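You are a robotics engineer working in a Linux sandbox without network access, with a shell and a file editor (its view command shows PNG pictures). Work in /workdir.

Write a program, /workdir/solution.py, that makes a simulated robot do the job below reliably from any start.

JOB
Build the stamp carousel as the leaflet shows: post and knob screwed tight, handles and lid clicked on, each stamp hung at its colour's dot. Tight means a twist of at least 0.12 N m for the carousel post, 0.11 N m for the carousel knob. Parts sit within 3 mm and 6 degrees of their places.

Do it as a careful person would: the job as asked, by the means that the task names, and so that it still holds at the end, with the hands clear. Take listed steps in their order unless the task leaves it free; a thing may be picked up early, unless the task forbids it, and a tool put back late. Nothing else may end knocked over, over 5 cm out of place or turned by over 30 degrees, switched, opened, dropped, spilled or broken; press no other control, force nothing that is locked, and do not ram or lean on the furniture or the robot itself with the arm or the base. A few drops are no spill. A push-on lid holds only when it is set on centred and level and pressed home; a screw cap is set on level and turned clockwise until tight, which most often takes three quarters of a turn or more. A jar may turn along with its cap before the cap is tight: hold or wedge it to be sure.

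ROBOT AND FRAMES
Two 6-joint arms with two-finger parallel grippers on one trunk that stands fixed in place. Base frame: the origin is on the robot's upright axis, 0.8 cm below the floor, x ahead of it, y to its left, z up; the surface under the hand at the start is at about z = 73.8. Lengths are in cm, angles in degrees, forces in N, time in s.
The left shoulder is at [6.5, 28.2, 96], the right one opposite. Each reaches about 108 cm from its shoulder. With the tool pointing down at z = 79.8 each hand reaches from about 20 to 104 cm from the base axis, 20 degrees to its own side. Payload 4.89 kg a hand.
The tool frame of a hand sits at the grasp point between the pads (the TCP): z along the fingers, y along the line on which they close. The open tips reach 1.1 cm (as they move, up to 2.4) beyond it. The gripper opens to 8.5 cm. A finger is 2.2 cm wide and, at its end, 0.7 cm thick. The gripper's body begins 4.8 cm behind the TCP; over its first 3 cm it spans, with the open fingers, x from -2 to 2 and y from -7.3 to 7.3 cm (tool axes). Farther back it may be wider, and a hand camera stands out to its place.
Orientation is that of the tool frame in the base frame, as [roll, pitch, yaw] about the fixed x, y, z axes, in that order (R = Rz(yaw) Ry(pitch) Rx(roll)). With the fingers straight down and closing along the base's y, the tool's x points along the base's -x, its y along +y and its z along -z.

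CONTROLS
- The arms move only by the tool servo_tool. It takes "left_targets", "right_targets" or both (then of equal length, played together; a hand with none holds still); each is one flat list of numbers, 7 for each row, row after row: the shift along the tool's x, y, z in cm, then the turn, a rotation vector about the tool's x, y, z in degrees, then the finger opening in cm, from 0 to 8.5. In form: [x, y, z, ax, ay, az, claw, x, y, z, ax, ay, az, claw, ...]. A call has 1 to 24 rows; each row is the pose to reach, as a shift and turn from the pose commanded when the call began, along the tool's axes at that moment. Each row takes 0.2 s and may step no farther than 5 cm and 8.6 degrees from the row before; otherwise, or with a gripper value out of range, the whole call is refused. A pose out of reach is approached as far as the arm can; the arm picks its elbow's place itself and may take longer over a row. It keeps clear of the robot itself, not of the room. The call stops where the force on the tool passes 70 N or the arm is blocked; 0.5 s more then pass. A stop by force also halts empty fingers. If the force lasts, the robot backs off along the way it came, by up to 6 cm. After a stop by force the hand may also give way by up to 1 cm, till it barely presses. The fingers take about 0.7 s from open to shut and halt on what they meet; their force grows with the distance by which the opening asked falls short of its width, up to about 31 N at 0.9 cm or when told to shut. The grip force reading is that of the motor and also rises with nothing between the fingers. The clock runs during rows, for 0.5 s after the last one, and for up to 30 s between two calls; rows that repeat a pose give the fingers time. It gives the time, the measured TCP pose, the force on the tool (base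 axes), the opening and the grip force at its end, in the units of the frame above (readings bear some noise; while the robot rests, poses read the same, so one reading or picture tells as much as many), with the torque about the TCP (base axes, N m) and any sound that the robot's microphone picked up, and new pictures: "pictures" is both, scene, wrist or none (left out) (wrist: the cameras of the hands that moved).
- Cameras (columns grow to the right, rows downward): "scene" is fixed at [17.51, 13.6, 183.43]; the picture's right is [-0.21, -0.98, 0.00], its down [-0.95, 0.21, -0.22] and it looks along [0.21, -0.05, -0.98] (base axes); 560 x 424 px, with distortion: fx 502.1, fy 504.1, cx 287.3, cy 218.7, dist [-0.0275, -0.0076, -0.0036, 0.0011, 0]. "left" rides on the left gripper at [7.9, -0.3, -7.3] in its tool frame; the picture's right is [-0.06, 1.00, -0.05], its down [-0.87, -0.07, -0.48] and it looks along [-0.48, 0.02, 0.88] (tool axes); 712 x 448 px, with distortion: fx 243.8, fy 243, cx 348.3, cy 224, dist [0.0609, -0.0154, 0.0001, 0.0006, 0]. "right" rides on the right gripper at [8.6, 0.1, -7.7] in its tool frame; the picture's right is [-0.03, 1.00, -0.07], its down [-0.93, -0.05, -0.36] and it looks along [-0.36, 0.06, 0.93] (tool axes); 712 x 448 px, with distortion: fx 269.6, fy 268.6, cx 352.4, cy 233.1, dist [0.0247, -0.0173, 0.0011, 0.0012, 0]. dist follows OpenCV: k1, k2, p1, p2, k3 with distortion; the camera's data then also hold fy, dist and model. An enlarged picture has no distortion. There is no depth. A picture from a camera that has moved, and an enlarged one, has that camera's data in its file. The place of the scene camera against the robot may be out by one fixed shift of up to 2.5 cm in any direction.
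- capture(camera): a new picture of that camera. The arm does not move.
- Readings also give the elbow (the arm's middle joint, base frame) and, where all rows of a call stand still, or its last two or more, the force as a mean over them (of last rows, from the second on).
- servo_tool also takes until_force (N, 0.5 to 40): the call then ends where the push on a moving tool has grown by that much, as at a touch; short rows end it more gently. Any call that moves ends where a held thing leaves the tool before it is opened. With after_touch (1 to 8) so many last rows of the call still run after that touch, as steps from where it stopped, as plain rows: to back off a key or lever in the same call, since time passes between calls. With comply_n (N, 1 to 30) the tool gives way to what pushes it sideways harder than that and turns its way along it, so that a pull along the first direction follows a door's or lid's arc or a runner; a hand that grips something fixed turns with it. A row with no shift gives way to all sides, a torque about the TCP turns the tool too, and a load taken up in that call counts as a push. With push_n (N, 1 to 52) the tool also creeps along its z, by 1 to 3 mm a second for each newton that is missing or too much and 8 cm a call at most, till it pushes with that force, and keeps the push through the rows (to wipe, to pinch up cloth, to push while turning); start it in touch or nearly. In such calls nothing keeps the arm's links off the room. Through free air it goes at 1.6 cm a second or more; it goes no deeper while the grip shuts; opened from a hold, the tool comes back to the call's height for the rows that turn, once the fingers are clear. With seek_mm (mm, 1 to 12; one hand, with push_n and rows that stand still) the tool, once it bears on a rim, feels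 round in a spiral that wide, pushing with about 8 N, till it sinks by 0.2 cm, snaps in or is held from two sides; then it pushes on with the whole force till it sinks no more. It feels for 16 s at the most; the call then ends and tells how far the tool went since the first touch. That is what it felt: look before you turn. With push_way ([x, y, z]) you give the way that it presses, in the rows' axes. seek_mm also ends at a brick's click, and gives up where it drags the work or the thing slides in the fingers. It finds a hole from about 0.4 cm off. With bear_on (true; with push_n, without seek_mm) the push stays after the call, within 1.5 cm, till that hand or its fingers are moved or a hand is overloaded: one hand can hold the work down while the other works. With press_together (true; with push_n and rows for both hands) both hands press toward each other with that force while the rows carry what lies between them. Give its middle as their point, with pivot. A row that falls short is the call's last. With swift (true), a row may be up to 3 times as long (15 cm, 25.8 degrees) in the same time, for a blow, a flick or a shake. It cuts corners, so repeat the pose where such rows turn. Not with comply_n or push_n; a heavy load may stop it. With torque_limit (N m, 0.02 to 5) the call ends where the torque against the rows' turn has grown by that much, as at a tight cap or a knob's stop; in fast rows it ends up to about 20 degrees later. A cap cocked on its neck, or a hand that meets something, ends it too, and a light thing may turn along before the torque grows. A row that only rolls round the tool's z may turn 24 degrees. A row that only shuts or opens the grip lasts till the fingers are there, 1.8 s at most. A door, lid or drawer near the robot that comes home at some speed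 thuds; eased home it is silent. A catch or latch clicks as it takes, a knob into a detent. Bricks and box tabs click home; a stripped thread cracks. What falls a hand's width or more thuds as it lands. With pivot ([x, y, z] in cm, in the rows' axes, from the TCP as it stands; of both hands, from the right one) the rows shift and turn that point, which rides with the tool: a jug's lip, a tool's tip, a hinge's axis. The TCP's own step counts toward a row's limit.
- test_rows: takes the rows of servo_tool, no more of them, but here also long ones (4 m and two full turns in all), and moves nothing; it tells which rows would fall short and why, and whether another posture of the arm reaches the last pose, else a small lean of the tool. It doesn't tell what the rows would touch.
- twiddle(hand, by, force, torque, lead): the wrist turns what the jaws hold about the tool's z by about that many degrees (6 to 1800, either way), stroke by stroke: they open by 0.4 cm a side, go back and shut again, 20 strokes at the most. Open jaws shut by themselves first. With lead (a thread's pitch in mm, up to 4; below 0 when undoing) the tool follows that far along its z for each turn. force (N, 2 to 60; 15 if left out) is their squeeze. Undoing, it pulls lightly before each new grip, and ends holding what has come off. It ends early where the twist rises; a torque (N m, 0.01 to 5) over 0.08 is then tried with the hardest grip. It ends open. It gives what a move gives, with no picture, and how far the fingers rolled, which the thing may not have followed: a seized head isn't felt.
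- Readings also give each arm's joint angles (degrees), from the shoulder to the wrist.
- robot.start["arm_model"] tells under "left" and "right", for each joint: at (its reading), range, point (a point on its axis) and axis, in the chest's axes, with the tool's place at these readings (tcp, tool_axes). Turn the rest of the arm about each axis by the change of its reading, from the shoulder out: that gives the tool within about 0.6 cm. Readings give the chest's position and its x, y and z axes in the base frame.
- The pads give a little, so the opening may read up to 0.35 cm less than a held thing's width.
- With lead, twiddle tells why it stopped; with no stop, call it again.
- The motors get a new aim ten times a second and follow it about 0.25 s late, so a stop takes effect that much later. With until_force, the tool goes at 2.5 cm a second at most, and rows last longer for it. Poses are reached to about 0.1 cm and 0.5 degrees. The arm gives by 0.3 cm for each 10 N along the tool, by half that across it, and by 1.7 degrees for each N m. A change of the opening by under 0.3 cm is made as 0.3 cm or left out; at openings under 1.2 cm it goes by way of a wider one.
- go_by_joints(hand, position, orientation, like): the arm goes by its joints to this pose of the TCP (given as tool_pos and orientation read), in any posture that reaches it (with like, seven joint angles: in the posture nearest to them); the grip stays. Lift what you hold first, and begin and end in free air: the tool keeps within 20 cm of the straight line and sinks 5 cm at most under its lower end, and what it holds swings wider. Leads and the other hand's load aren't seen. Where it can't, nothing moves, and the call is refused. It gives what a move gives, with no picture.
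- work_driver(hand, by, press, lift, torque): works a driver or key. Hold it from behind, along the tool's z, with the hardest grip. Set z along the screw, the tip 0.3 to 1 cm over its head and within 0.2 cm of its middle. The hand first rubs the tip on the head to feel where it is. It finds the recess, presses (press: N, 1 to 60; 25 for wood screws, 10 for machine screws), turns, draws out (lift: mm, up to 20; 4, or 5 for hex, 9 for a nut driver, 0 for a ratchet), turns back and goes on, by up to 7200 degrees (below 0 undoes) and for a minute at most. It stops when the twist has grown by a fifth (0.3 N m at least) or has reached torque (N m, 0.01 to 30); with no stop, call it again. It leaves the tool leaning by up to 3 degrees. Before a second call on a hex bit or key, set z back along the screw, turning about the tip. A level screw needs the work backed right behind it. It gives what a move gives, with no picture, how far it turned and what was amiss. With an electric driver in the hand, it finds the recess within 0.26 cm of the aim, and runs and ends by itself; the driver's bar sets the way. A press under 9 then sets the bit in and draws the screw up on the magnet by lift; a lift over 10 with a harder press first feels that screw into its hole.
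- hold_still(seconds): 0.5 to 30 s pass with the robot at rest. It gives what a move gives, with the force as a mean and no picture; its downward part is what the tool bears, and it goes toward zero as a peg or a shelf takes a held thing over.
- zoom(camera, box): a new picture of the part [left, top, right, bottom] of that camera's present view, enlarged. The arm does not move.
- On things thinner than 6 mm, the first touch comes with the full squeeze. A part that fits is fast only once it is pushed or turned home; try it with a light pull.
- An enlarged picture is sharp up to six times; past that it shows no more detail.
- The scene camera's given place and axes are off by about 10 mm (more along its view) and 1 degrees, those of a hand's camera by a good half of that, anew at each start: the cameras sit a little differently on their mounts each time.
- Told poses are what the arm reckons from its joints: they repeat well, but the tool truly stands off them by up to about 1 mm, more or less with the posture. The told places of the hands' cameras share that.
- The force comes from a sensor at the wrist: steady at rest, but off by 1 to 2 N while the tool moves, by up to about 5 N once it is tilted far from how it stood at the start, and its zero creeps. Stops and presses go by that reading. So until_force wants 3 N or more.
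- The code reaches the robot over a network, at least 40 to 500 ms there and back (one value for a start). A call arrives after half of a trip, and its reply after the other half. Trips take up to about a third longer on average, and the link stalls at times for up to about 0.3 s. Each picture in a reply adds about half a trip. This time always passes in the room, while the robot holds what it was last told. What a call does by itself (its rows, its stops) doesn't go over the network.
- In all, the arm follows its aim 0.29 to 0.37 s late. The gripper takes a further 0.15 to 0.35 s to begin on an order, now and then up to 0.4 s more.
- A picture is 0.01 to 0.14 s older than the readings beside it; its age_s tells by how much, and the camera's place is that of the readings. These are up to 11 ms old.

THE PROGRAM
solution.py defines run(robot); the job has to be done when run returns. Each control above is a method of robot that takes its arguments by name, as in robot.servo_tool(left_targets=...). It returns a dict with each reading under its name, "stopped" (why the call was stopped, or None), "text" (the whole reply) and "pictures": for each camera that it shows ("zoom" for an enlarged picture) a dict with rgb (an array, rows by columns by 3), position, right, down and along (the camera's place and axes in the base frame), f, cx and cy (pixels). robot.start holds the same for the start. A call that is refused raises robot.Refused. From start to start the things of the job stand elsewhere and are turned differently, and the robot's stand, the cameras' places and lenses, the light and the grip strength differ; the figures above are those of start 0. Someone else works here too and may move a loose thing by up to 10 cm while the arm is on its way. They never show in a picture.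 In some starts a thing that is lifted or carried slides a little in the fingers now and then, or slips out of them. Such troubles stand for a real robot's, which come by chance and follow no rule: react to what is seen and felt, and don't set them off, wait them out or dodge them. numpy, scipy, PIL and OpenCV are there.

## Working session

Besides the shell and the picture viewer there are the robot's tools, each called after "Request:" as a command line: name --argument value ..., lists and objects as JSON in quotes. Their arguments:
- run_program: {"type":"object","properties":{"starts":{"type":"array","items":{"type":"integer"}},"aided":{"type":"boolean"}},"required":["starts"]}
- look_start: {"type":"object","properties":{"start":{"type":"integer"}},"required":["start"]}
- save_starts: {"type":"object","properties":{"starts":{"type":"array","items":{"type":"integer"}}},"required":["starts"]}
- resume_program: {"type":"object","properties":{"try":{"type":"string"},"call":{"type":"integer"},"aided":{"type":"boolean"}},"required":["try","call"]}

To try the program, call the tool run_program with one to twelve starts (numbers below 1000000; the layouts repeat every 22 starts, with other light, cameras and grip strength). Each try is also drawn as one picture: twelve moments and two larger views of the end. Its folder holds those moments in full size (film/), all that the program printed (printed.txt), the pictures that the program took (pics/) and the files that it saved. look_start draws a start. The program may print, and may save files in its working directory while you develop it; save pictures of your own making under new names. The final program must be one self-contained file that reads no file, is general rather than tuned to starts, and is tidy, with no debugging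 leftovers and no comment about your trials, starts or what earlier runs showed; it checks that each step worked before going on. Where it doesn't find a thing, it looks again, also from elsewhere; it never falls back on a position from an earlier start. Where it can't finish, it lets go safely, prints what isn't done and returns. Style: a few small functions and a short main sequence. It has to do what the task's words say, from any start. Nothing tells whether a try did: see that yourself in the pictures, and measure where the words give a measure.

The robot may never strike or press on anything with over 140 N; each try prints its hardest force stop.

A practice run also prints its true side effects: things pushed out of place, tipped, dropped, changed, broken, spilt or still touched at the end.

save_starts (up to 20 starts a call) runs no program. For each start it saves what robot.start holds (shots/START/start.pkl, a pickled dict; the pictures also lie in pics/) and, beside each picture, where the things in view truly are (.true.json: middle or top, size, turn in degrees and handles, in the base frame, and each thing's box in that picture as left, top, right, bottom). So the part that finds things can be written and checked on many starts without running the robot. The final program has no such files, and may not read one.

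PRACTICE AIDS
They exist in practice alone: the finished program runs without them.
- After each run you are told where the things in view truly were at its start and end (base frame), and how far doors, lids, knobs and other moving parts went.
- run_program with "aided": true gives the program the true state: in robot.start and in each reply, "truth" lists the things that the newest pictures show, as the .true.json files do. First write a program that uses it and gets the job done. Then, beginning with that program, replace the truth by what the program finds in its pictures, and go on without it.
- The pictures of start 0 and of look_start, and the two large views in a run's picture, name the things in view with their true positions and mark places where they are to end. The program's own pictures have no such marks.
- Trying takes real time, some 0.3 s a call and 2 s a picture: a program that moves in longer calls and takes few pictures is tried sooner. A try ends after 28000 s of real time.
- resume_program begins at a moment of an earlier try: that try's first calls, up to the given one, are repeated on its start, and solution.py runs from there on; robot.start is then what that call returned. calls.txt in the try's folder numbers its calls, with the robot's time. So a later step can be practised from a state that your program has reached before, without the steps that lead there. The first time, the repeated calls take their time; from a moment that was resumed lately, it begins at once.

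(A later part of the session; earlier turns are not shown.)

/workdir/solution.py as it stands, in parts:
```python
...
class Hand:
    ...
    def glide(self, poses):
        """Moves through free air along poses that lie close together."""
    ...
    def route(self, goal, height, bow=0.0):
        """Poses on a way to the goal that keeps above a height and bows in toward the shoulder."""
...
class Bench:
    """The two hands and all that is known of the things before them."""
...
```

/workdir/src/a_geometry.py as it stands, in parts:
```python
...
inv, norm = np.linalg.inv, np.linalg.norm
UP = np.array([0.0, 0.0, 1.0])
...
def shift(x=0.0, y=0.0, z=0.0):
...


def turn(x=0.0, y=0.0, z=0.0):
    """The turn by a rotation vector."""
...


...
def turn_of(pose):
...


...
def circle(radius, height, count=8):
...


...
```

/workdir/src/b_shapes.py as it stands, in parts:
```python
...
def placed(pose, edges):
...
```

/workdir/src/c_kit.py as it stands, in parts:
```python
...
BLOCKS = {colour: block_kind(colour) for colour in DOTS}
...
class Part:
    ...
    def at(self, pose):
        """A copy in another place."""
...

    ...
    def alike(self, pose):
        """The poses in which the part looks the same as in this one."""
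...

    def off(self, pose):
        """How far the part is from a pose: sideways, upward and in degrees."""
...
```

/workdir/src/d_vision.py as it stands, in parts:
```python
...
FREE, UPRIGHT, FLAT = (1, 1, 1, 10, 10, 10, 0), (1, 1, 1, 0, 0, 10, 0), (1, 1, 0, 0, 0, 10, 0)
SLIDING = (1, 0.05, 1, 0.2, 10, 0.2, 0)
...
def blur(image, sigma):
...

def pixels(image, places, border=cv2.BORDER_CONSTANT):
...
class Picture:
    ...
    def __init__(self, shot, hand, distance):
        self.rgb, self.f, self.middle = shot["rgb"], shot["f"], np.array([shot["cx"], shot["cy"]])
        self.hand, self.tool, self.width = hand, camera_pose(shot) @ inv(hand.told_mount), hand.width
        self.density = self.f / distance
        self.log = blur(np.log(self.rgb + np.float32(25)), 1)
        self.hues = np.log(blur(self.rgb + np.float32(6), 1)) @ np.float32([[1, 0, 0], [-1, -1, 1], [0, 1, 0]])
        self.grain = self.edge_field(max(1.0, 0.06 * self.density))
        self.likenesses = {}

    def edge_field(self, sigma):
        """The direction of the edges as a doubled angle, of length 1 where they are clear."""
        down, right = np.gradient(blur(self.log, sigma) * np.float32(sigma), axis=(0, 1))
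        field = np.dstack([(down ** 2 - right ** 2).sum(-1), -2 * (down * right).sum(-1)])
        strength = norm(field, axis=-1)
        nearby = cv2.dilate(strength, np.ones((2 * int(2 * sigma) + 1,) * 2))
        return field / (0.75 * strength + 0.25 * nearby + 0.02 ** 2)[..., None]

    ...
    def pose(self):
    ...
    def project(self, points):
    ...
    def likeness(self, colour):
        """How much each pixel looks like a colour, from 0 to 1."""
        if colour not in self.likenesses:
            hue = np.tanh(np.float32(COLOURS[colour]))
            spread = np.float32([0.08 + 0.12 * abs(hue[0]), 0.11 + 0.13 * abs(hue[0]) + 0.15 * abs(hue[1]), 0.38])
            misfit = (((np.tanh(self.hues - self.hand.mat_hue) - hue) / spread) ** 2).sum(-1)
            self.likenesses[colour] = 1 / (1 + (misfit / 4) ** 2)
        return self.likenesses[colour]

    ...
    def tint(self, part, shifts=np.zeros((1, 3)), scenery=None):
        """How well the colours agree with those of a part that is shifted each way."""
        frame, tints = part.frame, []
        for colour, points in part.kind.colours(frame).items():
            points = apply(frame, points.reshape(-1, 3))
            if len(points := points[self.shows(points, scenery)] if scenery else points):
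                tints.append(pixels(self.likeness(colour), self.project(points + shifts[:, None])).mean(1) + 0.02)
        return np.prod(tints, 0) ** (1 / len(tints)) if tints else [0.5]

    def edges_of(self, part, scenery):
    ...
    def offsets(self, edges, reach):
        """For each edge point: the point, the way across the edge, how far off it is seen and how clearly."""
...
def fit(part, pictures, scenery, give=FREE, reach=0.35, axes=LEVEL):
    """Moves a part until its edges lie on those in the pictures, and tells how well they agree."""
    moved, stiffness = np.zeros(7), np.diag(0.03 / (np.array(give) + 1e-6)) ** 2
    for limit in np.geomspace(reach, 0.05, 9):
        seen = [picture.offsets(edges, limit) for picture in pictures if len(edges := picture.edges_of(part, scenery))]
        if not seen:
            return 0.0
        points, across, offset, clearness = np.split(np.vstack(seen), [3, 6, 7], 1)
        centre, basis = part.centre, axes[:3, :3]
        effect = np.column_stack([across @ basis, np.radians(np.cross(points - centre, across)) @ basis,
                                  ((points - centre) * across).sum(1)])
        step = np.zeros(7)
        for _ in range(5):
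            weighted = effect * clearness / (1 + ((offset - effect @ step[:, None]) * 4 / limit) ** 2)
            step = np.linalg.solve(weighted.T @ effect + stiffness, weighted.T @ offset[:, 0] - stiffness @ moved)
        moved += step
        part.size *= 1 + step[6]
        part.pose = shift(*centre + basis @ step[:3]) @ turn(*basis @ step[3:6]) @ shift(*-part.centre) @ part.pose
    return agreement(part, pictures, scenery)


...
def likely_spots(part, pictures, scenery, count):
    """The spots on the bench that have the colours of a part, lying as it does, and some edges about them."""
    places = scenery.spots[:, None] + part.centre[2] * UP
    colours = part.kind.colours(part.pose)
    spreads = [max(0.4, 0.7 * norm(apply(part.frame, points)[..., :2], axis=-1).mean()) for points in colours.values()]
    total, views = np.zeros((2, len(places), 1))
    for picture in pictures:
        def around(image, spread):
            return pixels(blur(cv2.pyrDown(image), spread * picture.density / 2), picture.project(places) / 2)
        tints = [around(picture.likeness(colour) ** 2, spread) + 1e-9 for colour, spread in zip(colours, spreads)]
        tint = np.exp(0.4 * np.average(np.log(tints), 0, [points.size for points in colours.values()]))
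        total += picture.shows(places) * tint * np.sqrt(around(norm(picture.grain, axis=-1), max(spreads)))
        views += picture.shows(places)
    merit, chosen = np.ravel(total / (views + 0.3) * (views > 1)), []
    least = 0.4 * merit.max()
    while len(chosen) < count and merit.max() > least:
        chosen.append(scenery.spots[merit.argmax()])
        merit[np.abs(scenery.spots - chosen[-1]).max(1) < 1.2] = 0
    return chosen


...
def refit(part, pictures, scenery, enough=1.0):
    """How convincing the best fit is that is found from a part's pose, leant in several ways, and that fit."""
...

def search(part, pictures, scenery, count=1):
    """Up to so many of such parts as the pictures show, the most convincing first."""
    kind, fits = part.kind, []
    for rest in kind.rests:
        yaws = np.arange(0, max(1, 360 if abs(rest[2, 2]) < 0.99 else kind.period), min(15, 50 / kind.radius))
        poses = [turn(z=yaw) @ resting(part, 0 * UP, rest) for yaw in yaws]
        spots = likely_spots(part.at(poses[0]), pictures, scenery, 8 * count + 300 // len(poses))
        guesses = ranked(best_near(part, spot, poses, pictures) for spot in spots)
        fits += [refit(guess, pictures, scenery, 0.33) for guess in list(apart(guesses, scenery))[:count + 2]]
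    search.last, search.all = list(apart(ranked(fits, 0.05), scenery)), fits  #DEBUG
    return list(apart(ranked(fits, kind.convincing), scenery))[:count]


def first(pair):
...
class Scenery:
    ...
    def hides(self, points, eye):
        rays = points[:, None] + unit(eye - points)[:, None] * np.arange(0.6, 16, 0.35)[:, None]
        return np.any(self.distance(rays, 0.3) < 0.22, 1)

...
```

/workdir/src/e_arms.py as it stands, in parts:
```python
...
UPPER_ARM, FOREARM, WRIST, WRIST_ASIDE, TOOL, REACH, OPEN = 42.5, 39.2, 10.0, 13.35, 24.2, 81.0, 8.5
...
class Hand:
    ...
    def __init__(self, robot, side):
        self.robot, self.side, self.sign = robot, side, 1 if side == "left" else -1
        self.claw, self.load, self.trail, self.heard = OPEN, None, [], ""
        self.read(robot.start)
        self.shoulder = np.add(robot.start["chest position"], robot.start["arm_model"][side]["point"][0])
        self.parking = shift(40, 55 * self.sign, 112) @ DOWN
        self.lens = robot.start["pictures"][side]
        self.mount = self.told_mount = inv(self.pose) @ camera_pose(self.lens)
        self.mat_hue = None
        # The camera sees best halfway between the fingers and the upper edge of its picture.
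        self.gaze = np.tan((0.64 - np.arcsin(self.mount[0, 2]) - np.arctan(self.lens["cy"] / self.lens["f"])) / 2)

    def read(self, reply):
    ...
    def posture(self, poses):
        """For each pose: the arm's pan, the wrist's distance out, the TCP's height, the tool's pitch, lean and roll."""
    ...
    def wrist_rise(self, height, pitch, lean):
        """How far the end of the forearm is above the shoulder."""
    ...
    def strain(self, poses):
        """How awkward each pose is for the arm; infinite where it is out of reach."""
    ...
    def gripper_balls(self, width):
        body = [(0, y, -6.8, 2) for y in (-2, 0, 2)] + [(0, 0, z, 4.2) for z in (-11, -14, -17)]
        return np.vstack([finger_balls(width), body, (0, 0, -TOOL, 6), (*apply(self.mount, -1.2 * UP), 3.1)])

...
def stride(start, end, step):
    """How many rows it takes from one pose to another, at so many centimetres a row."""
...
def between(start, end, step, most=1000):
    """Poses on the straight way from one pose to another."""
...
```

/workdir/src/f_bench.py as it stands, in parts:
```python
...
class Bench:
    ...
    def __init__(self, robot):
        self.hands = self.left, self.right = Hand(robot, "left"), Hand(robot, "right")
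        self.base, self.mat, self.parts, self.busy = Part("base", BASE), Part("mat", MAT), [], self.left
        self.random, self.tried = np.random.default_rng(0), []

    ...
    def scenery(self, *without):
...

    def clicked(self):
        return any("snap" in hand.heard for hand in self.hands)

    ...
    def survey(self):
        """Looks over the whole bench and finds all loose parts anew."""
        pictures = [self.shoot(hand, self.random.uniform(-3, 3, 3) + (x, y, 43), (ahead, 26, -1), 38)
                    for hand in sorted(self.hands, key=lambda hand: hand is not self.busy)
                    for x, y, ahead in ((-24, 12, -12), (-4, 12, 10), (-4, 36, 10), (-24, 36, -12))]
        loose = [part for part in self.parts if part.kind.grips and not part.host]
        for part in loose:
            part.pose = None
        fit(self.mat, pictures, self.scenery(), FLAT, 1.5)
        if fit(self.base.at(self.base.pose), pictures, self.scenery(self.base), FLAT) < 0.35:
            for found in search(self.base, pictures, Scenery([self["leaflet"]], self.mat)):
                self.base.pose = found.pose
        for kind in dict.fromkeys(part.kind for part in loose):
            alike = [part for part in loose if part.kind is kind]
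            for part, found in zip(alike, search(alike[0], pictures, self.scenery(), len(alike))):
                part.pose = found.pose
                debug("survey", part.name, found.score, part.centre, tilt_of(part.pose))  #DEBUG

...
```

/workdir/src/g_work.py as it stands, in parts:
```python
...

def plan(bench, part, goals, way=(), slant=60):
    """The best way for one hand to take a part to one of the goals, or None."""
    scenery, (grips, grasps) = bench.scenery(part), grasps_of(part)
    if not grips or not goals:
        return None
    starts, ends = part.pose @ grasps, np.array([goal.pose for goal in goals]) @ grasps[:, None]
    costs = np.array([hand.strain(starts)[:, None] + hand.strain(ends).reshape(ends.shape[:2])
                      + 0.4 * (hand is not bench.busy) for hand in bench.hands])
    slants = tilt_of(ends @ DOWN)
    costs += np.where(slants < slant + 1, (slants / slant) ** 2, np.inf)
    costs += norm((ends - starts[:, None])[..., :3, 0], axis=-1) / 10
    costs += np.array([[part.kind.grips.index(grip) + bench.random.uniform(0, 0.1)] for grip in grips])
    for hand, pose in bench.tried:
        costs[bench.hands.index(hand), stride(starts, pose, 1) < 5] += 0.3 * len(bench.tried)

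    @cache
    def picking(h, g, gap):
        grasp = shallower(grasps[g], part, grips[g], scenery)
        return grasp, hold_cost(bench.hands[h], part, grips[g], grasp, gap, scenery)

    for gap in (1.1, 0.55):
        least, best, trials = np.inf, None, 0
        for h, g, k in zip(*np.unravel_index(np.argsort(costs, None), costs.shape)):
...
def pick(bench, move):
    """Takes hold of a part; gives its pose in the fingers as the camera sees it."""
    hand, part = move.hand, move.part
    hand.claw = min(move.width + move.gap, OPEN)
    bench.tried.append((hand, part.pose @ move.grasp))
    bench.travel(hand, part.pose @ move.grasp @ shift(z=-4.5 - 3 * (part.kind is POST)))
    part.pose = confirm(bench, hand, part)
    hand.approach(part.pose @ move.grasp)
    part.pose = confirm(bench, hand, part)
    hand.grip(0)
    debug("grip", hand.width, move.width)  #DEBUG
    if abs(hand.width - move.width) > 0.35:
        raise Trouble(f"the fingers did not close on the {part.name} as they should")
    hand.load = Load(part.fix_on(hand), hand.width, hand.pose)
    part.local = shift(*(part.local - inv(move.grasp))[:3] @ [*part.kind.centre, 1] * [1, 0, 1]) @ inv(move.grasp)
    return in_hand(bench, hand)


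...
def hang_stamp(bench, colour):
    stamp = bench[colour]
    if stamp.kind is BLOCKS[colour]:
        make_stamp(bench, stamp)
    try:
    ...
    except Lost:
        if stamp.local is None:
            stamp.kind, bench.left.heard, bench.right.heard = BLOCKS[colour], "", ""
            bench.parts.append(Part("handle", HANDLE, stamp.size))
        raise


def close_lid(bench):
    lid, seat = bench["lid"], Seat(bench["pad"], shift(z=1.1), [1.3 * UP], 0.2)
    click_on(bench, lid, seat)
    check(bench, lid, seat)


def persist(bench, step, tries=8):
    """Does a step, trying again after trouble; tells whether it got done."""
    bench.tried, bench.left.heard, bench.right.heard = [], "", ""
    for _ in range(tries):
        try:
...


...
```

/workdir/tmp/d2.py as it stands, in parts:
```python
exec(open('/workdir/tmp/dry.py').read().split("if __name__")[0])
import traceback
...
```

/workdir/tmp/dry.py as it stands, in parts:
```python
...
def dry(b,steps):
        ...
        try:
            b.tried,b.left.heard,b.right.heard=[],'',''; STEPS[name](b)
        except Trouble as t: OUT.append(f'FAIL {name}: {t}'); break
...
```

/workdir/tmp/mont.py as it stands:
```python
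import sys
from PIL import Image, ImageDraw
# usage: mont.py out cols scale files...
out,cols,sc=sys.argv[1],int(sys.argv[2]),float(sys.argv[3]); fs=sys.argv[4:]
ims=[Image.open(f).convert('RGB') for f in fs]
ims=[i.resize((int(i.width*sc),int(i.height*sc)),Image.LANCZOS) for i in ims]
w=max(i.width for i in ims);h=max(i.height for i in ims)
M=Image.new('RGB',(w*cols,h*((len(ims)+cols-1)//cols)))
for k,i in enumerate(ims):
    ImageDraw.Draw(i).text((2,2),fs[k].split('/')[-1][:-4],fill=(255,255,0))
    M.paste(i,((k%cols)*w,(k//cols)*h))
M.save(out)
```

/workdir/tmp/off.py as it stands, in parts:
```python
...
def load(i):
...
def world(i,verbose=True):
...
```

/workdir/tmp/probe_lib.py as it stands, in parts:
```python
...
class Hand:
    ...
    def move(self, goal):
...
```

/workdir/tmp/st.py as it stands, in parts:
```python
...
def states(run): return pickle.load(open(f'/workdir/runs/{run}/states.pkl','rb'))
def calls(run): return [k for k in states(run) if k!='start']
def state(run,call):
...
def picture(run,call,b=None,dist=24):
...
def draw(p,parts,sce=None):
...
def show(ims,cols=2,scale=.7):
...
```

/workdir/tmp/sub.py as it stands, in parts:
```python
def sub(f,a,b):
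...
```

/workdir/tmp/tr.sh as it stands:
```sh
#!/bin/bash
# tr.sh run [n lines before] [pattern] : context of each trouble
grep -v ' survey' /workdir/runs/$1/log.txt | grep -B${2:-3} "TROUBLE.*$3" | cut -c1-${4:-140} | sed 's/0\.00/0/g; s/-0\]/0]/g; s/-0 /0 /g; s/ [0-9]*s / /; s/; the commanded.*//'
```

```bash
cd /workdir && cat > tmp/t1.py <<'E'
exec(open('tmp/st.py').read())
run='020_start9'; ims=[]
for call in (1063,1068):
    b=state(run,call); p=picture(run,call,dist=12); lid=b['lid']; h=b.busy; sc=b.scenery(lid)
    ims.append(draw(p,[lid],sc))
res=[]
for dx,dz,a in itertools.product((-.4,0,.4),(0,.4,.8),(-12,-6,0,6,12)):
    g=lid.at(h.pose@shift(dx,0,dz)@turn(y=a)@inv(h.pose)@lid.pose)
    s=fit(g,[p],sc,SLIDING,axes=h.pose)
    res.append((s,g,(dx,dz,a)))
res.sort(key=first,reverse=True)
for s,g,k in res[:12]: print('%.2f'%s,k,(g.centre-lid.centre)@h.pose[:3,:3],turn_of(inv(h.pose)@g.pose@inv(lid.pose)@h.pose))
g=res[0][1]; print(fit(g,[p],sc,FREE,axes=h.pose),(g.centre-lid.centre)@h.pose[:3,:3],turn_of(inv(h.pose)@g.pose@inv(lid.pose)@h.pose))
ims.append(draw(p,[g],sc)); show(ims)
E
python3 tmp/t1.py
```

```text
0.71 (0.4, 0, 12) [0.07 0.03 0.55] [-0.04 -0.32  0.01]
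0.71 (0.4, 0, 6) [0.07 0.03 0.55] [-0.04 -0.32  0.01]
0.71 (0, 0.4, 12) [0.07 0.03 0.55] [-0.04 -0.32  0.02]
0.71 (0, 0.8, 6) [0.07 0.03 0.55] [-0.04 -0.33  0.01]
0.71 (-0.4, 0.8, 6) [0.07 0.03 0.55] [-0.04 -0.33  0.01]
0.71 (0.4, 0, 0) [0.07 0.03 0.55] [-0.04 -0.33  0.01]
0.71 (0, 0.4, 0) [0.07 0.03 0.55] [-0.04 -0.33  0.01]
0.71 (0, 0.4, -6) [0.07 0.03 0.55] [-0.04 -0.33  0.02]
0.71 (-0.4, 0.8, 0) [0.07 0.03 0.55] [-0.04 -0.33  0.02]
0.71 (0, 0.8, -6) [0.07 0.03 0.55] [-0.04 -0.33  0.02]
0.71 (0.4, 0.4, -6) [0.07 0.03 0.55] [-0.04 -0.33  0.02]
0.71 (0, 0.4, 6) [0.07 0.03 0.55] [-0.04 -0.33  0.02]
0.7064521940912007 [0.07 0.03 0.55] [-0.13 -0.33 -0.05]
```

View /workdir/tmp/m.png

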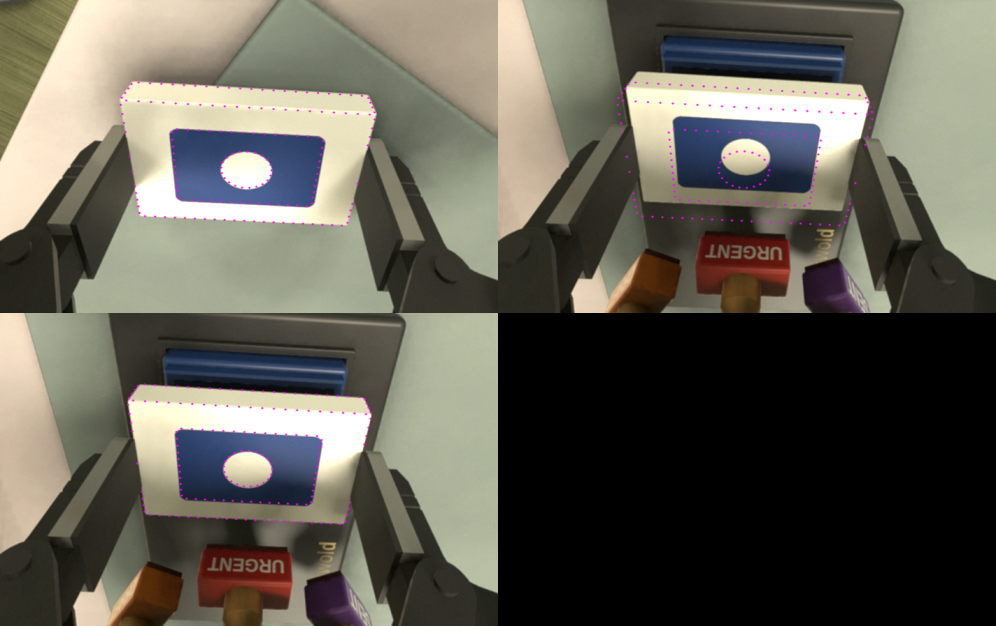

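```bash
cd /workdir && grep -h TROUBLE runs/020_start*/log.txt | cut -d' ' -f4- | cut -c1-60 | sort | uniq -c | sort -rn; for r in 25 7 9 12; do grep -v -e ' survey' -e 'in hand' -e confirm -e slide -e grip -e find runs/020_start$r/log.txt | grep -B4 "fell short" | cut -c1-150 | head -6; done; ls runs/020_start9; sed -n '100,103p' runs/020_start9/calls.txt | cut -c1-300
```

```text
     10 the right arm fell short
      8 the left arm fell short
      6 the base has moved
      5 the left hand met something
      4 the right hand met something
      3 the disc is not in its place
      2 stopped in row 4 (left hand): the arm was blocked; the comma
      1 the yellow slipped from the fingers
      1 the orange does not sit as it should
      1 the lid does not sit as it should
      1 the lid does not go into its place
      1 the knob is not in its place
      1 the knob does not sit as it should
      1 the disc slipped from the fingers
      1 the blue slipped from the fingers
      1 stopped in row 9 (left hand): the arm was blocked; the comma
      1 stopped in row 5 (left hand): the arm was blocked; the comma
      1 stopped in row 5 (left hand): the arm was blocked (hand on s
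675 2401s seated? orange 24.66 -4.37 34.82
675 2401s plan orange left 2.25 41 2.24 1.10 [[-23, 67, 81, 0, -0, 34.0], [-10, 80, 85, -0, -0, -14.0]]
682 2442s approach [0.04 0.05 -0.01] [-0.00 0.20 0.19]
683 2444s approach [-0.02 0.02 0.00] [0.30 -0.10 0.19]
690 2460s TROUBLE the left arm fell short
699 2487s seated? orange 24.66 -4.34 34.90
656 2144s approach [0.01 -0.01 0.07] [-0.29 -0.10 0.05]
666 2162s approach [0.44 -0.35 -0.83] [-0.36 -0.40 0.16]
667 2164s approach [0.43 -0.29 -0.45] [-0.46 -0.60 0.16]
668 2166s approach [0.47 -0.30 -0.29] [-0.46 -0.50 0.16]
668 2166s TROUBLE the right arm fell short
--
694 2424s approach [-0.01 -0.01 0.03] [-0.00 -0.00 -0.05]
703 2442s approach [1.51 -0.24 -1.05] [0.00 -0.60 0.20]
704 2444s approach [1.40 -0.24 -0.74] [0.00 -0.60 0.20]
705 2446s approach [1.25 -0.20 -0.54] [-0.10 -0.90 0.20]
705 2446s TROUBLE the right arm fell short
--
623 1988s approach [0.04 0.08 -0.02] [0.20 -0.20 -0.02]
632 2005s approach [0.88 -0.38 -0.84] [-0.30 -0.30 -0.07]
633 2006s approach [0.77 -0.29 -0.53] [-0.40 -0.40 -0.07]
634 2008s approach [0.63 -0.27 -0.30] [-0.50 -0.60 -0.07]
634 2008s TROUBLE the right arm fell short
--
calls.txt
film
film.png
log.txt
pics
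printed.txt
solution.py
states.pkl
100 273.7 s servo_tool
101 274.2 s zoom
102 281.8 s servo_tool
103 282.4 s zoom
```

```bash
cd /workdir && cat > tmp/t1.py <<'E'
exec(open('tmp/st.py').read())
def rr(h,pose):
    pan,out,height,pitch,lean,roll=h.posture(pose)[0]; return np.hypot(out,h.wrist_rise(height,pitch,lean)),pan,pitch
for run,c in (('020_start7',666),('020_start9',703),('020_start12',632)):
    b=state(run,c); print(run,b.call,b.busy.side,np.array(rr(b.busy,b.busy.pose)))
for run in ('020_start7','020_start9','020_start12','020_start25','019_start3'):
    b=state(run,10**6); R=[]
    for k in calls(run):
        S=states(run)[k]; i=S['busy']=='right'; R.append(rr(b.hands[i],S['hands'][i][3])[0])
    print(run,np.sort(R)[-14:].round(1))
E
python3 tmp/t1.py; grep -h "plan" runs/020_start*/log.txt runs/019_start3/log.txt | grep -E "\[-?[0-9]+, (7[6-9]|8[0-9])," | cut -d' ' -f4-5,10- | sort | uniq | head -30
```

```text
020_start7 665 right [ 81.7   30.6  -13.61]
020_start9 702 right [81.68 17.71 -0.09]
020_start12 631 right [81.66 20.92 -0.21]
020_start7 [79.6 79.6 79.7 80.1 80.1 80.2 80.3 80.9 80.9 81.1 81.7 81.7 81.7 81.7]
020_start9 [80.4 80.7 80.8 80.8 81.  81.1 81.6 81.6 81.6 81.7 81.7 81.7 81.7 81.7]
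020_start12 [78.9 79.1 79.5 79.9 80.2 81.  81.6 81.6 81.7 81.7 81.7 81.7 81.7 81.7]
020_start25 [79.1 79.3 79.4 79.6 80.  80.3 80.3 80.4 80.5 80.6 80.9 81.  81.  81.1]
blue left [[-30, 77, 82, 0, -0, 19.0], [-5, 56, 86, 0, 0, 11.0]]
blue left [[-30, 77, 82, 0, -0, 20.0], [-5, 56, 86, 0, 0, 11.0]]
blue left [[-35, 76, 81, -15, -3, -9.0], [-9, 63, 85, -15, 3, 13.0]]
blue left [[-36, 76, 81, -15, 1, 4.0], [-10, 64, 85, -13, 7, 29.0]]
collar left [[-18, 76, 76, -15, -1, -3.0], [-15, 49, 76, -15, -0, -0.0]]
collar left [[4, 77, 76, -0, -0, -9.0], [-10, 74, 86, -0, -0, 5.0]]
collar left [[4, 77, 76, -0, 0, 22.0], [-10, 74, 86, 0, -0, 22.0]]
green left [[-36, 78, 81, -0, -0, -10.0], [-6, 73, 85, -0, 0, 45.0]]
green left [[-36, 78, 81, -0, 0, -11.0], [-6, 73, 85, -0, -0, 41.0]]
green left [[-36, 78, 81, -0, 0, 4.0], [-6, 73, 85, -0, 0, 60.0]]
green left [[-36, 78, 81, 0, -0, 4.0], [-6, 73, 85, -0, -0, 56.0]]
handle left [[-14, 78, 76, -4, -27, 66.0], [-14, 42, 78, -60, -1, -1.0]]
handle left [[-14, 79, 76, -4, -27, -114.0], [7, 75, 78, 54, -33, 22.0]]
handle left [[-14, 79, 76, -4, -28, -116.0], [7, 75, 78, 54, -33, 22.0]]
handle left [[-14, 79, 76, -4, -28, 64.0], [-14, 42, 78, -60, -1, -1.0]]
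handle right [[-1, 78, 75, -33, 15, 22.0], [12, 40, 76, -34, 10, 15.0]]
handle right [[-1, 78, 75, -33, 15, 23.0], [12, 40, 76, -34, 10, 15.0]]
handle right [[-2, 78, 76, 27, 7, -160.0], [-1, 75, 78, 59, 12, -7.0]]
handle right [[-5, 77, 75, -5, -2, -25.0], [3, 46, 76, -5, -3, -33.0]]
handle right [[-5, 77, 75, -6, -3, -24.0], [3, 46, 76, -5, -3, -33.0]]
handle right [[-6, 79, 78, 21, 36, -34.0], [-0, 48, 81, -45, 2, 2.0]]
handle right [[-6, 80, 78, 22, 36, -32.0], [-0, 48, 81, -45, 2, 2.0]]
handle right [[-8, 78, 76, 17, 22, 162.0], [-1, 75, 78, 59, 12, -7.0]]
handle right [[-8, 79, 76, 18, 22, 163.0], [-1, 75, 78, 59, 12, -7.0]]
handle right [[1, 80, 76, 40, 11, 11.0], [10, 37, 80, -45, 3, 3.0]]
handle right [[15, 76, 76, -21, -4, -10.0], [6, 52, 76, -20, -2, -5.0]]
handle right [[17, 78, 78, 21, -37, 35.0], [4, 31, 81, -45, 5, 5.0]]
handle right [[17, 79, 78, 22, -37, 34.0], [4, 31, 81, -45, 5, 5.0]]
handle right [[21, 77, 76, 39, -6, 7.0], [-3, 31, 80, -45, 4, 4.0]]
handle right [[4, 78, 76, 39, 2, -2.0], [36, 64, 80, -45, -4, -4.0]]Traceback (most recent call last):
  File "/workdir/tmp/t1.py", line 7, in <module>
    b=state(run,10**6); R=[]
  File "<string>", line 16, in state
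  File "<string>", line 14, in calls
  File "<string>", line 13, in states
FileNotFoundError: [Errno 2] No such file or directory: '/workdir/runs/019_start3/states.pkl'
```

```bash
cd /workdir && cp -r src tmp/src_020 && cat tmp/sub.py && PYTHONPATH=tmp python3 - <<'E'
from sub import *
V,A,B,W='d_vision','e_arms','f_bench','g_work'
E
```

```text
def sub(f,a,b):
    f='/workdir/'+f; s=open(f).read(); assert s.count(a)==1,(f,s.count(a),a); open(f,'w').write(s.replace(a,b))
def between(f,a,b,new):
    f='/workdir/'+f; s=open(f).read(); i=s.index(a); j=s.index(b,i+1) if b else len(s); open(f,'w').write(s[:i]+new+s[j:])
```

```bash
cd /workdir && PYTHONPATH=tmp python3 - <<'E'
from sub import *
V,A,B,W='src/d_vision.py','src/e_arms.py','src/f_bench.py','src/g_work.py'
between(V,"        self.density = self.f / distance","        down, right = np.gradient",'''        self.density, self.likenesses = self.f / distance, {}

    @cached_property
    def log(self):
        return blur(np.log(self.rgb + np.float32(25)), 1)

    @property
    def hues(self):
        return np.log(blur(self.rgb + np.float32(6), 1)) @ np.float32([[1, 0, 0], [-1, -1, 1], [0, 1, 0]])

    @cached_property
    def grain(self):
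        """The direction of the edges as a doubled angle, of length 1 where they are clear."""
        sigma = max(1.0, 0.06 * self.density)
''')
sub(V,'from 0 to 1."""\n        if colour','from 0 to 255."""\n        if colour')
sub(V,"self.likenesses[colour] = 1 / (1 + (misfit / 4) ** 2)","self.likenesses[colour] = np.uint8(255 / (1 + (misfit / 4) ** 2))")
sub(V,"                tints.append(pixels(self.likeness(colour), self.project(points + shifts[:, None])).mean(1) + 0.02)\n",
"                likeness = pixels(self.likeness(colour), self.project(points + shifts[:, None]))\n                tints.append(likeness.mean(1) / 255 + 0.02)\n")
sub(V,"        tints = [around(picture.likeness(colour) ** 2, spread) + 1e-9 for colour, spread in zip(colours, spreads)]\n",
"        tints = [around((picture.likeness(colour) / np.float32(255)) ** 2, spread) + 1e-9\n                 for colour, spread in zip(colours, spreads)]\n")
sub(V,'''def search(part, pictures, scenery, count=1):
    """Up to so many of such parts as the pictures show, the most convincing first."""
    kind, fits = part.kind, []
''','''def search(part, pictures, scenery, count=1, hunches=()):
    """Up to so many of such parts as the pictures show, the most convincing first."""
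    kind, fits = part.kind, [refit(hunch, pictures, scenery, 0.33) for hunch in hunches]
''')
sub(V,"np.arange(0.6, 16, 0.35)","np.arange(0.6, 21, 0.35)")
sub(A,"        body = [(0, y, -6.8, 2) for y in (-2, 0, 2)] + [(0, 0, z, 4.2) for z in (-11, -14, -17)]\n",
"        body = [(0, y, -6.8, 2) for y in (-2, 0, 2)] + [(*point, 2) for point in circle(3.2, -9.7, 10)]\n        body += [(0, 0, z, 5) for z in (-13, -17)]\n")
sub(B,'''        for part in loose:
            part.pose = None
''','''        known = [part.at(part.pose) for part in loose if part.local is not None]
        for part in loose:
            part.pose = None
''')
sub(B,'''            alike = [part for part in loose if part.kind is kind]
            for part, found in zip(alike, search(alike[0], pictures, self.scenery(), len(alike))):
''','''            alike, hunches = ([part for part in parts if part.kind is kind] for parts in (loose, known))
            for part, found in zip(alike, search(alike[0], pictures, self.scenery(), len(alike), hunches)):
''')
sub(W,'''    costs = np.array([hand.strain(starts)[:, None] + hand.strain(ends).reshape(ends.shape[:2])
                      + 0.4 * (hand is not bench.busy) for hand in bench.hands])
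''','''    legs = np.array([ends, shift(*way[0] + 1.5 * UP) @ ends])
    costs = np.array([hand.strain(starts)[:, None] + hand.strain(legs).reshape(legs.shape[:3]).mean(0)
                      + 0.4 * (hand is not bench.busy) for hand in bench.hands])
''')
sub(W,"def plan(bench, part, goals, way=(), slant=60):","def plan(bench, part, goals, way=(0.6 * UP,), slant=60):")
sub(W,'''    for hand, pose in bench.tried:
        costs[bench.hands.index(hand), stride(starts, pose, 1) < 5] += 0.3 * len(bench.tried)
''','''    for cost, hand in zip(costs, bench.hands):
        failures = sum(stride(starts[:, None], pose, 1) < 5 for pose in hand.tried)
        cost += np.where(failures > 2, np.inf, failures ** 2)
''')
sub(W,"    bench.tried.append((hand, part.pose @ move.grasp))\n","    hand.tried.append(part.pose @ move.grasp)\n")
sub(A,'''self.claw, self.load, self.trail, self.heard = OPEN, None, [], ""''','''self.claw, self.load, self.trail, self.tried, self.heard = OPEN, None, [], [], ""''')
sub(B,"self.random, self.tried = np.random.default_rng(0), []","self.random = np.random.default_rng(0)")
sub(B,'''    def clicked(self):''','''    def start_afresh(self):
        for hand in self.hands:
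            hand.tried, hand.heard = [], ""

    def clicked(self):''')
sub(W,'''            stamp.kind, bench.left.heard, bench.right.heard = BLOCKS[colour], "", ""
''','''            stamp.kind = BLOCKS[colour]
            bench.start_afresh()
''')
sub(W,'''    bench.tried, bench.left.heard, bench.right.heard = [], "", ""\n''',"    bench.start_afresh()\n")
sub(W,"shift(z=1.1), [1.3 * UP], 0.2)","shift(z=1.22), [1.2 * UP], 0.2)")
sub('tmp/dry.py',"b.tried,b.left.heard,b.right.heard=[],'',''","b.start_afresh()")
E
cat > tmp/prof.py <<'E'
import cProfile,pstats,resource,sys
sys.argv=['x']
exec(open('tmp/off.py').read().split("if __name__")[0])
print('rss0',resource.getrusage(0).ru_maxrss//1024)
cProfile.run('world(9)','tmp/prof.out')
print('rss',resource.getrusage(0).ru_maxrss//1024)
pstats.Stats('tmp/prof.out').sort_stats('cumtime').print_stats(28)
E
cp tmp/world9.pkl tmp/w9.bak; OMP_NUM_THREADS=1 OPENBLAS_NUM_THREADS=1 python3 tmp/prof.py | grep -v '^$' | cut -c1-330 | sed 's#/usr/.*/##'; cp tmp/w9.bak tmp/world9.pkl
```

```text
rss0 104
leaflet 0.29739140068871517 1.0272366980189425 [ 0.41 -3.22 -0.14]
9 mat 0.03 | disc 63/0(63) | lid 87/0(26) 9s | pad 58/11 | red 61/40 | oran 56/37(14) 9s | yell 62/33(13) 12s | gree 51/28 | blue 48/34(13) | purp 56/35 | bear 75/0(31) | knob 64/28(32) | hand 66,64,52,46,45,35/0(16) 10s | post 43/0(22) | coll 65/0(26) 98s
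rss 273
Mon Jan  4 15:42:28 2027    tmp/prof.out
         53732312 function calls (53683240 primitive calls) in 105.545 seconds
   Ordered by: cumulative time
   List reduced from 381 to 28 due to restriction <28>
   ncalls  tottime  percall  cumtime  percall filename:lineno(function)
        1    0.000    0.000  105.545  105.545 {built-in method builtins.exec}
        1    0.003    0.003  105.545  105.545 <string>:1(<module>)
        1    0.003    0.003  105.542  105.542 <string>:20(world)
       14    0.005    0.000   98.343    7.024 <string>:531(search)
      781    1.052    0.001   74.585    0.095 <string>:456(fit)
      121    0.008    0.000   68.081    0.563 <string>:518(refit)
    23300    0.203    0.000   62.139    0.003 <string>:423(edges_of)
    40638    1.661    0.000   34.676    0.001 <string>:394(shows)
    27245    2.596    0.000   32.714    0.001 <string>:188(edges)
    24686    2.156    0.000   27.665    0.001 <string>:645(hides)
    25065   24.815    0.001   25.272    0.001 <string>:633(distance)
429956/381683    0.142    0.000   22.942    0.000 {built-in method builtins.sorted}
       70    0.000    0.000   22.818    0.326 <string>:548(ranked)
     1705    0.003    0.000   22.815    0.013 <string>:538(<genexpr>)
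     1663    0.444    0.000   22.813    0.014 <string>:505(best_near)
    36341    1.387    0.000   12.755    0.000 <string>:105(edges)
  1243155   10.064    0.000   10.064    0.000 {method 'reduce' of 'numpy.ufunc' objects}
    53060    5.007    0.000    9.783    0.000 <string>:406(support)
    42781    1.774    0.000    9.475    0.000 <string>:134(holds)
    20970    2.353    0.000    8.430    0.000 <string>:427(offsets)
      781    0.016    0.000    7.770    0.010 <string>:445(agreement)
   386443    7.016    0.000    7.390    0.000 <string>:374(project)
   627048    6.571    0.000    6.632    0.000 <string>:60(apply)
    53060    1.170    0.000    5.997    0.000 <string>:413(tint)
        1    0.001    0.001    5.550    5.550 <string>:598(find_leaflet)
    50730    0.194    0.000    5.393    0.000 <string>:194(sketch)
       42    0.233    0.006    5.379    0.128 <string>:483(likely_spots)
    43343    1.791    0.000    5.235    0.000 <string>:100(holds)
```

```bash
cd /workdir && PYTHONPATH=tmp python3 - <<'E'
from sub import *
V,A,B,W='src/d_vision.py','src/e_arms.py','src/f_bench.py','src/g_work.py'
between(V,"    for limit in np.geomspace(reach, 0.05, 9):","        points, across, offset, clearness",'''    for k, limit in enumerate(np.geomspace(reach, 0.05, 9)):
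        if k % 5 == 0:
            outlines = {picture: placed(inv(part.frame), picture.edges_of(part, scenery)) for picture in pictures}
        seen = [picture.offsets(placed(part.frame, edges), limit) for picture, edges in outlines.items() if len(edges)]
        if not seen:
            return 0.0
''')
E
cp tmp/world9.pkl tmp/w9.bak; OMP_NUM_THREADS=1 OPENBLAS_NUM_THREADS=1 python3 tmp/off.py 9 | cut -c1-330; cp tmp/w9.bak tmp/world9.pkl
tmp/tr.sh 020_start9 3 knob; tmp/tr.sh 020_start12 3 knob; tmp/tr.sh 020_start25 2 "disc is not";tmp/tr.sh 020_start9 3 "orange does"; grep -h -B2 "blocked" runs/020_start*/log.txt | grep -v TROUBLE | cut -c1-140
```

```text
leaflet 0.29742075277566005 1.0272952872894145 [ 0.42 -3.22 -0.14]
9 mat 0.03 | disc 63/0(63) | lid 87/0(45) | pad 58/15 | red 61/40 | oran 56/42(14) | yell 62/35(15) | gree 51/28 | blue 48/33(13) | purp 56/35 | bear 75/0(31) | knob 63/28(34) | hand 66,65,52,46,44,35/0(15) | post 43/0(22) | coll 65/0(26) 52s
332 !! None stopped in row 5 (left hand): the torque grew by the amount asked
332 twist 23 -0.03 -0.19 2.83
338 find knob 0.27 [81.33 4.45 86.21] 12.21 moved [0.17 0.28 12.22] ERR[0.13 0.05 0.31] t0
338 TROUBLE the knob is not in its place
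261 twist 23 0.01 0.02 2.76
267 find knob 0.45 [78.37 8.13 85.67] 7.63 moved [0.10 0.47 7.37] ERR[-0.03 -0.07 0.07] t0
267 seated? knob 0.15 0.17 7.63
267 TROUBLE the knob does not sit as it should
299 twist -3.17 0 0 2.88
305 find disc 0.17 [86.78 14.80 82.87] 0.30 moved [0.04 -0.01 2.90] ERR[-0.02 -0.10 -0.03] t0
305 TROUBLE the disc is not in its place
310 find disc 0.21 [86.79 14.80 82.89] 0.25 moved [0.05 -0.02 3.27] ERR[-0.01 -0.10 -0.01] t0
310 TROUBLE the disc is not in its place
315 find disc 0.21 [86.77 14.80 82.90] 0.30 moved [0.04 -0.03 3.16] ERR[-0.03 -0.10 0] t0
315 TROUBLE the disc is not in its place
1163 touch orange [0.04 -0.01 0.13] [0.01 -0.14 0.28]
1169 find orange 0.61 [85.68 1.44 80.70] 0.28 moved [0.04 -0.05 5.83] ERR[-0.03 0.03 0.03] t0
1169 seated? orange 0.06 -0.09 5.42
1169 TROUBLE the orange does not sit as it should
1 2s !! None stopped in row 9 (left hand): the arm was blocked; the commanded pose is now the measured one  []
3 5s !! None stopped in row 4 (left hand): the arm was blocked; the commanded pose is now the measured one  []
5 8s !! None stopped in row 4 (left hand): the arm was blocked; the commanded pose is now the measured one  []
7 12s !! None stopped in row 5 (left hand): the arm was blocked (hand on something outside); the commanded pose is now the m  []
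9 15s !! None stopped in row 5 (left hand): the arm was blocked; the commanded pose is now the measured one  []
```

```bash
cd /workdir && grep -l "blocked" runs/020_start*/log.txt; r=$(grep -l "blocked" runs/020_start*/log.txt | head -1); head -16 $r | cut -c1-150; cat > tmp/t1.py <<'E'
import pickle,glob,numpy as np
for f in sorted(glob.glob('shots/*/start.pkl'),key=lambda f:int(f.split('/')[1])):
    s=pickle.load(open(f,'rb')); print(f.split('/')[1],*[np.round(s[k]).astype(int).tolist() for k in ('left_tool_pos','left_orientation','right_tool_pos','right_orientation')],np.round(s['pictures']['scene']['position']).tolist())
E
python3 tmp/t1.py
```

```text
runs/020_start6/log.txt
1 2s !! None stopped in row 9 (left hand): the arm was blocked; the commanded pose is now the measured one  []
1 2s TROUBLE stopped in row 9 (left hand): the arm was blocked; the commanded pose is now the measured one
3 5s !! None stopped in row 4 (left hand): the arm was blocked; the commanded pose is now the measured one  []
3 5s TROUBLE stopped in row 4 (left hand): the arm was blocked; the commanded pose is now the measured one
5 8s !! None stopped in row 4 (left hand): the arm was blocked; the commanded pose is now the measured one  []
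5 8s TROUBLE stopped in row 4 (left hand): the arm was blocked; the commanded pose is now the measured one
7 12s !! None stopped in row 5 (left hand): the arm was blocked (hand on something outside); the commanded pose is now the m  []
7 12s TROUBLE stopped in row 5 (left hand): the arm was blocked (hand on something outside); the commanded pose is now the measured one
9 15s !! None stopped in row 5 (left hand): the arm was blocked; the commanded pose is now the measured one  []
9 15s TROUBLE stopped in row 5 (left hand): the arm was blocked; the commanded pose is now the measured one
45 100s calibrated left 0.01 [46.06 17.48 74.06] [-0.01 0.62 -0.57]
81 187s calibrated right 0.01 [46.03 17.28 74.01] [-0.34 0.43 0.74]
87 201s base 0.71 1.03 [50.94 12.56 74.01] [-0.00 -0.00 1.26]
87 201s leaflet 0.31 1.02 [-0.22 -1.90 0.23]
104 244s survey disc 0.66 [47.83 47.02 73.58] 0.23
104 244s survey lid 0.88 [31.34 42.06 73.16] 1.58
0 [73, 31, 99] [180, 0, 180] [52, -21, 108] [-180, 0, 180] [18.0, 14.0, 183.0]
1 [71, 29, 100] [180, 0, 180] [68, -22, 100] [-180, 0, 180] [42.0, 0.0, 182.0]
2 [54, 30, 98] [-180, 0, 180] [53, -19, 100] [180, 0, 180] [51.0, 42.0, 214.0]
3 [67, 26, 105] [-180, 0, 180] [68, -23, 101] [180, 0, -180] [50.0, -12.0, 180.0]
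4 [61, 23, 98] [-180, 0, 180] [63, -39, 104] [180, 0, 180] [16.0, -8.0, 181.0]
5 [53, 19, 99] [-180, 0, -180] [70, -39, 99] [-180, 0, 180] [16.0, -7.0, 180.0]
6 [70, 40, 101] [-180, 0, 180] [65, -27, 106] [180, 0, -180] [25.0, 17.0, 182.0]
7 [57, 19, 109] [180, 0, 180] [68, -26, 106] [180, 0, -180] [61.0, -19.0, 185.0]
8 [67, 25, 107] [180, 0, 180] [68, -42, 105] [-180, 0, 180] [15.0, 21.0, 179.0]
9 [55, 9, 98] [-180, 0, -180] [61, -36, 97] [-180, 0, 180] [46.0, -2.0, 180.0]
10 [52, 21, 104] [180, 0, 180] [53, -32, 98] [180, 0, 180] [51.0, 7.0, 181.0]
11 [65, 26, 104] [-180, 0, -180] [55, -23, 107] [-180, 0, -180] [22.0, 1.0, 177.0]
12 [55, 10, 106] [180, 0, -180] [69, -41, 97] [-180, 0, -180] [51.0, 11.0, 184.0]
13 [57, 20, 106] [-180, 0, 180] [63, -39, 107] [180, 0, 180] [23.0, 1.0, 182.0]
14 [64, 22, 104] [-180, 0, -180] [57, -40, 102] [-180, 0, 180] [10.0, -14.0, 180.0]
15 [61, 30, 101] [180, 0, 180] [54, -29, 105] [-180, 0, -180] [42.0, 14.0, 184.0]
16 [62, 39, 99] [180, 0, -180] [67, -15, 98] [-180, 0, 180] [14.0, -4.0, 176.0]
17 [54, 15, 104] [180, 0, 180] [57, -23, 106] [-180, 0, 180] [13.0, 4.0, 210.0]
18 [54, 15, 107] [180, 0, 180] [68, -29, 102] [-180, 0, 180] [53.0, -16.0, 177.0]
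19 [61, 23, 105] [-180, 0, -180] [70, -28, 98] [-180, 0, -180] [10.0, -2.0, 175.0]
22 [53, 18, 102] [180, 0, 180] [56, -25, 101] [-180, 0, -180] [21.0, -18.0, 181.0]
23 [52, 20, 100] [180, 0, -180] [63, -30, 101] [-180, 0, 180] [43.0, -4.0, 181.0]
27 [68, 23, 103] [-180, 0, 180] [67, -33, 101] [-180, 0, -180] [23.0, 10.0, 182.0]
32 [54, 15, 103] [-180, 0, -180] [69, -32, 105] [180, 0, 180] [40.0, 74.0, 146.0]
44 [52, 20, 103] [180, 0, -180] [60, -27, 105] [180, 0, -180] [10.0, 16.0, 218.0]
54 [58, 19, 98] [-180, 0, -180] [57, -36, 107] [180, 0, 180] [10.0, -62.0, 104.0]
76 [68, 18, 100] [180, 0, -180] [66, -40, 103] [-180, 0, -180] [28.0, -31.0, 164.0]
1022 [58, 23, 100] [-180, 0, -180] [56, -30, 105] [-180, 0, 180] [41.0, 3.0, 178.0]
1032 [60, 25, 104] [180, 0, 180] [50, -26, 107] [180, 0, -180] [24.0, 2.0, 178.0]
```

```bash
cd /workdir && ls runs/020_start6 runs/020_start6/film shots/6/pics; cat runs/020_start6/printed.txt | cut -c1-250 | head; python3 tmp/mont.py tmp/m.png 2 0.9 shots/6/pics/*scene.png shots/6/pics/*left.png $(ls runs/020_start6/film/*.png | head -2)
```

```text
runs/020_start6:
log.txt
pics
printed.txt
solution.py

shots/6/pics:
000_left.json
000_left.png
000_left.true.json
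000_right.json
000_right.png
000_right.true.json
000_scene.json
000_scene.png
000_scene.true.json
Trouble: stopped in row 9 (left hand): the arm was blocked; the commanded pose is now the measured one
Trouble: stopped in row 4 (left hand): the arm was blocked; the commanded pose is now the measured one
Trouble: stopped in row 4 (left hand): the arm was blocked; the commanded pose is now the measured one
Trouble: stopped in row 5 (left hand): the arm was blocked (hand on something outside); the commanded pose is now the measured one
Trouble: stopped in row 5 (left hand): the arm was blocked; the commanded pose is now the measured onels: cannot access 'runs/020_start6/film': No such file or directory
ls: cannot access 'runs/020_start6/film/*.png': No such file or directory
```

View /workdir/tmp/m.png

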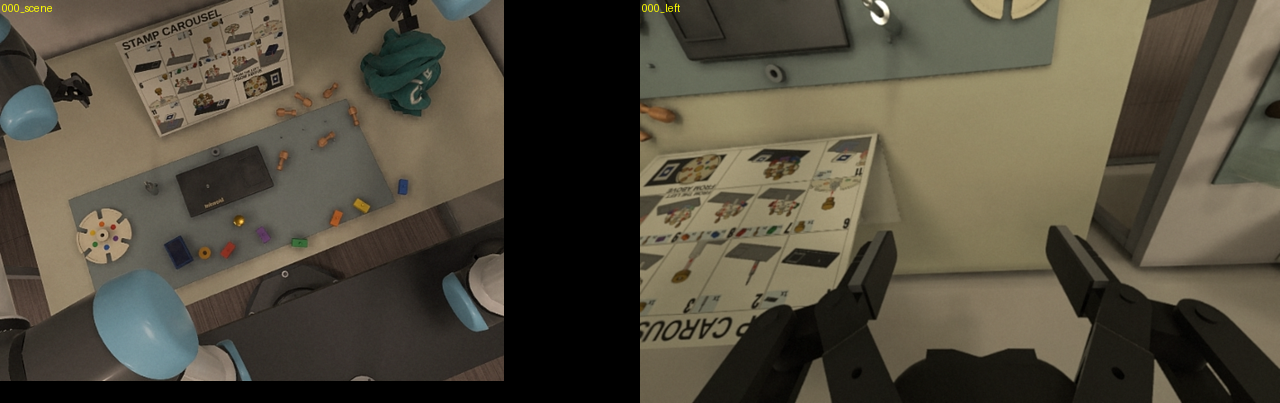

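```bash
cd /workdir && cat src/*.py > solution.py && cat >> solution.py <<'E'

debug=print
def run(robot):
    f=robot.servo_tool
    def g(**k):
        r=f(**k,pictures='both'); print(r['time'],r['left_tool_pos'],r['left_orientation'],r['left_ft_force'],r['left_elbow'],r['left_joint angles'],r['stopped']); print(np.reshape(k['left_targets'],(-1,7))[:12].round(1).tolist()); return r
    robot.servo_tool=g
    print(robot.start['left_tool_pos'],robot.start['left_elbow'],robot.start['left_joint angles'])
    b=Bench(robot); h=b.left
    with suppress(Trouble): h.glide(h.route(h.parking,112))
E
```

```text
(no output)
```

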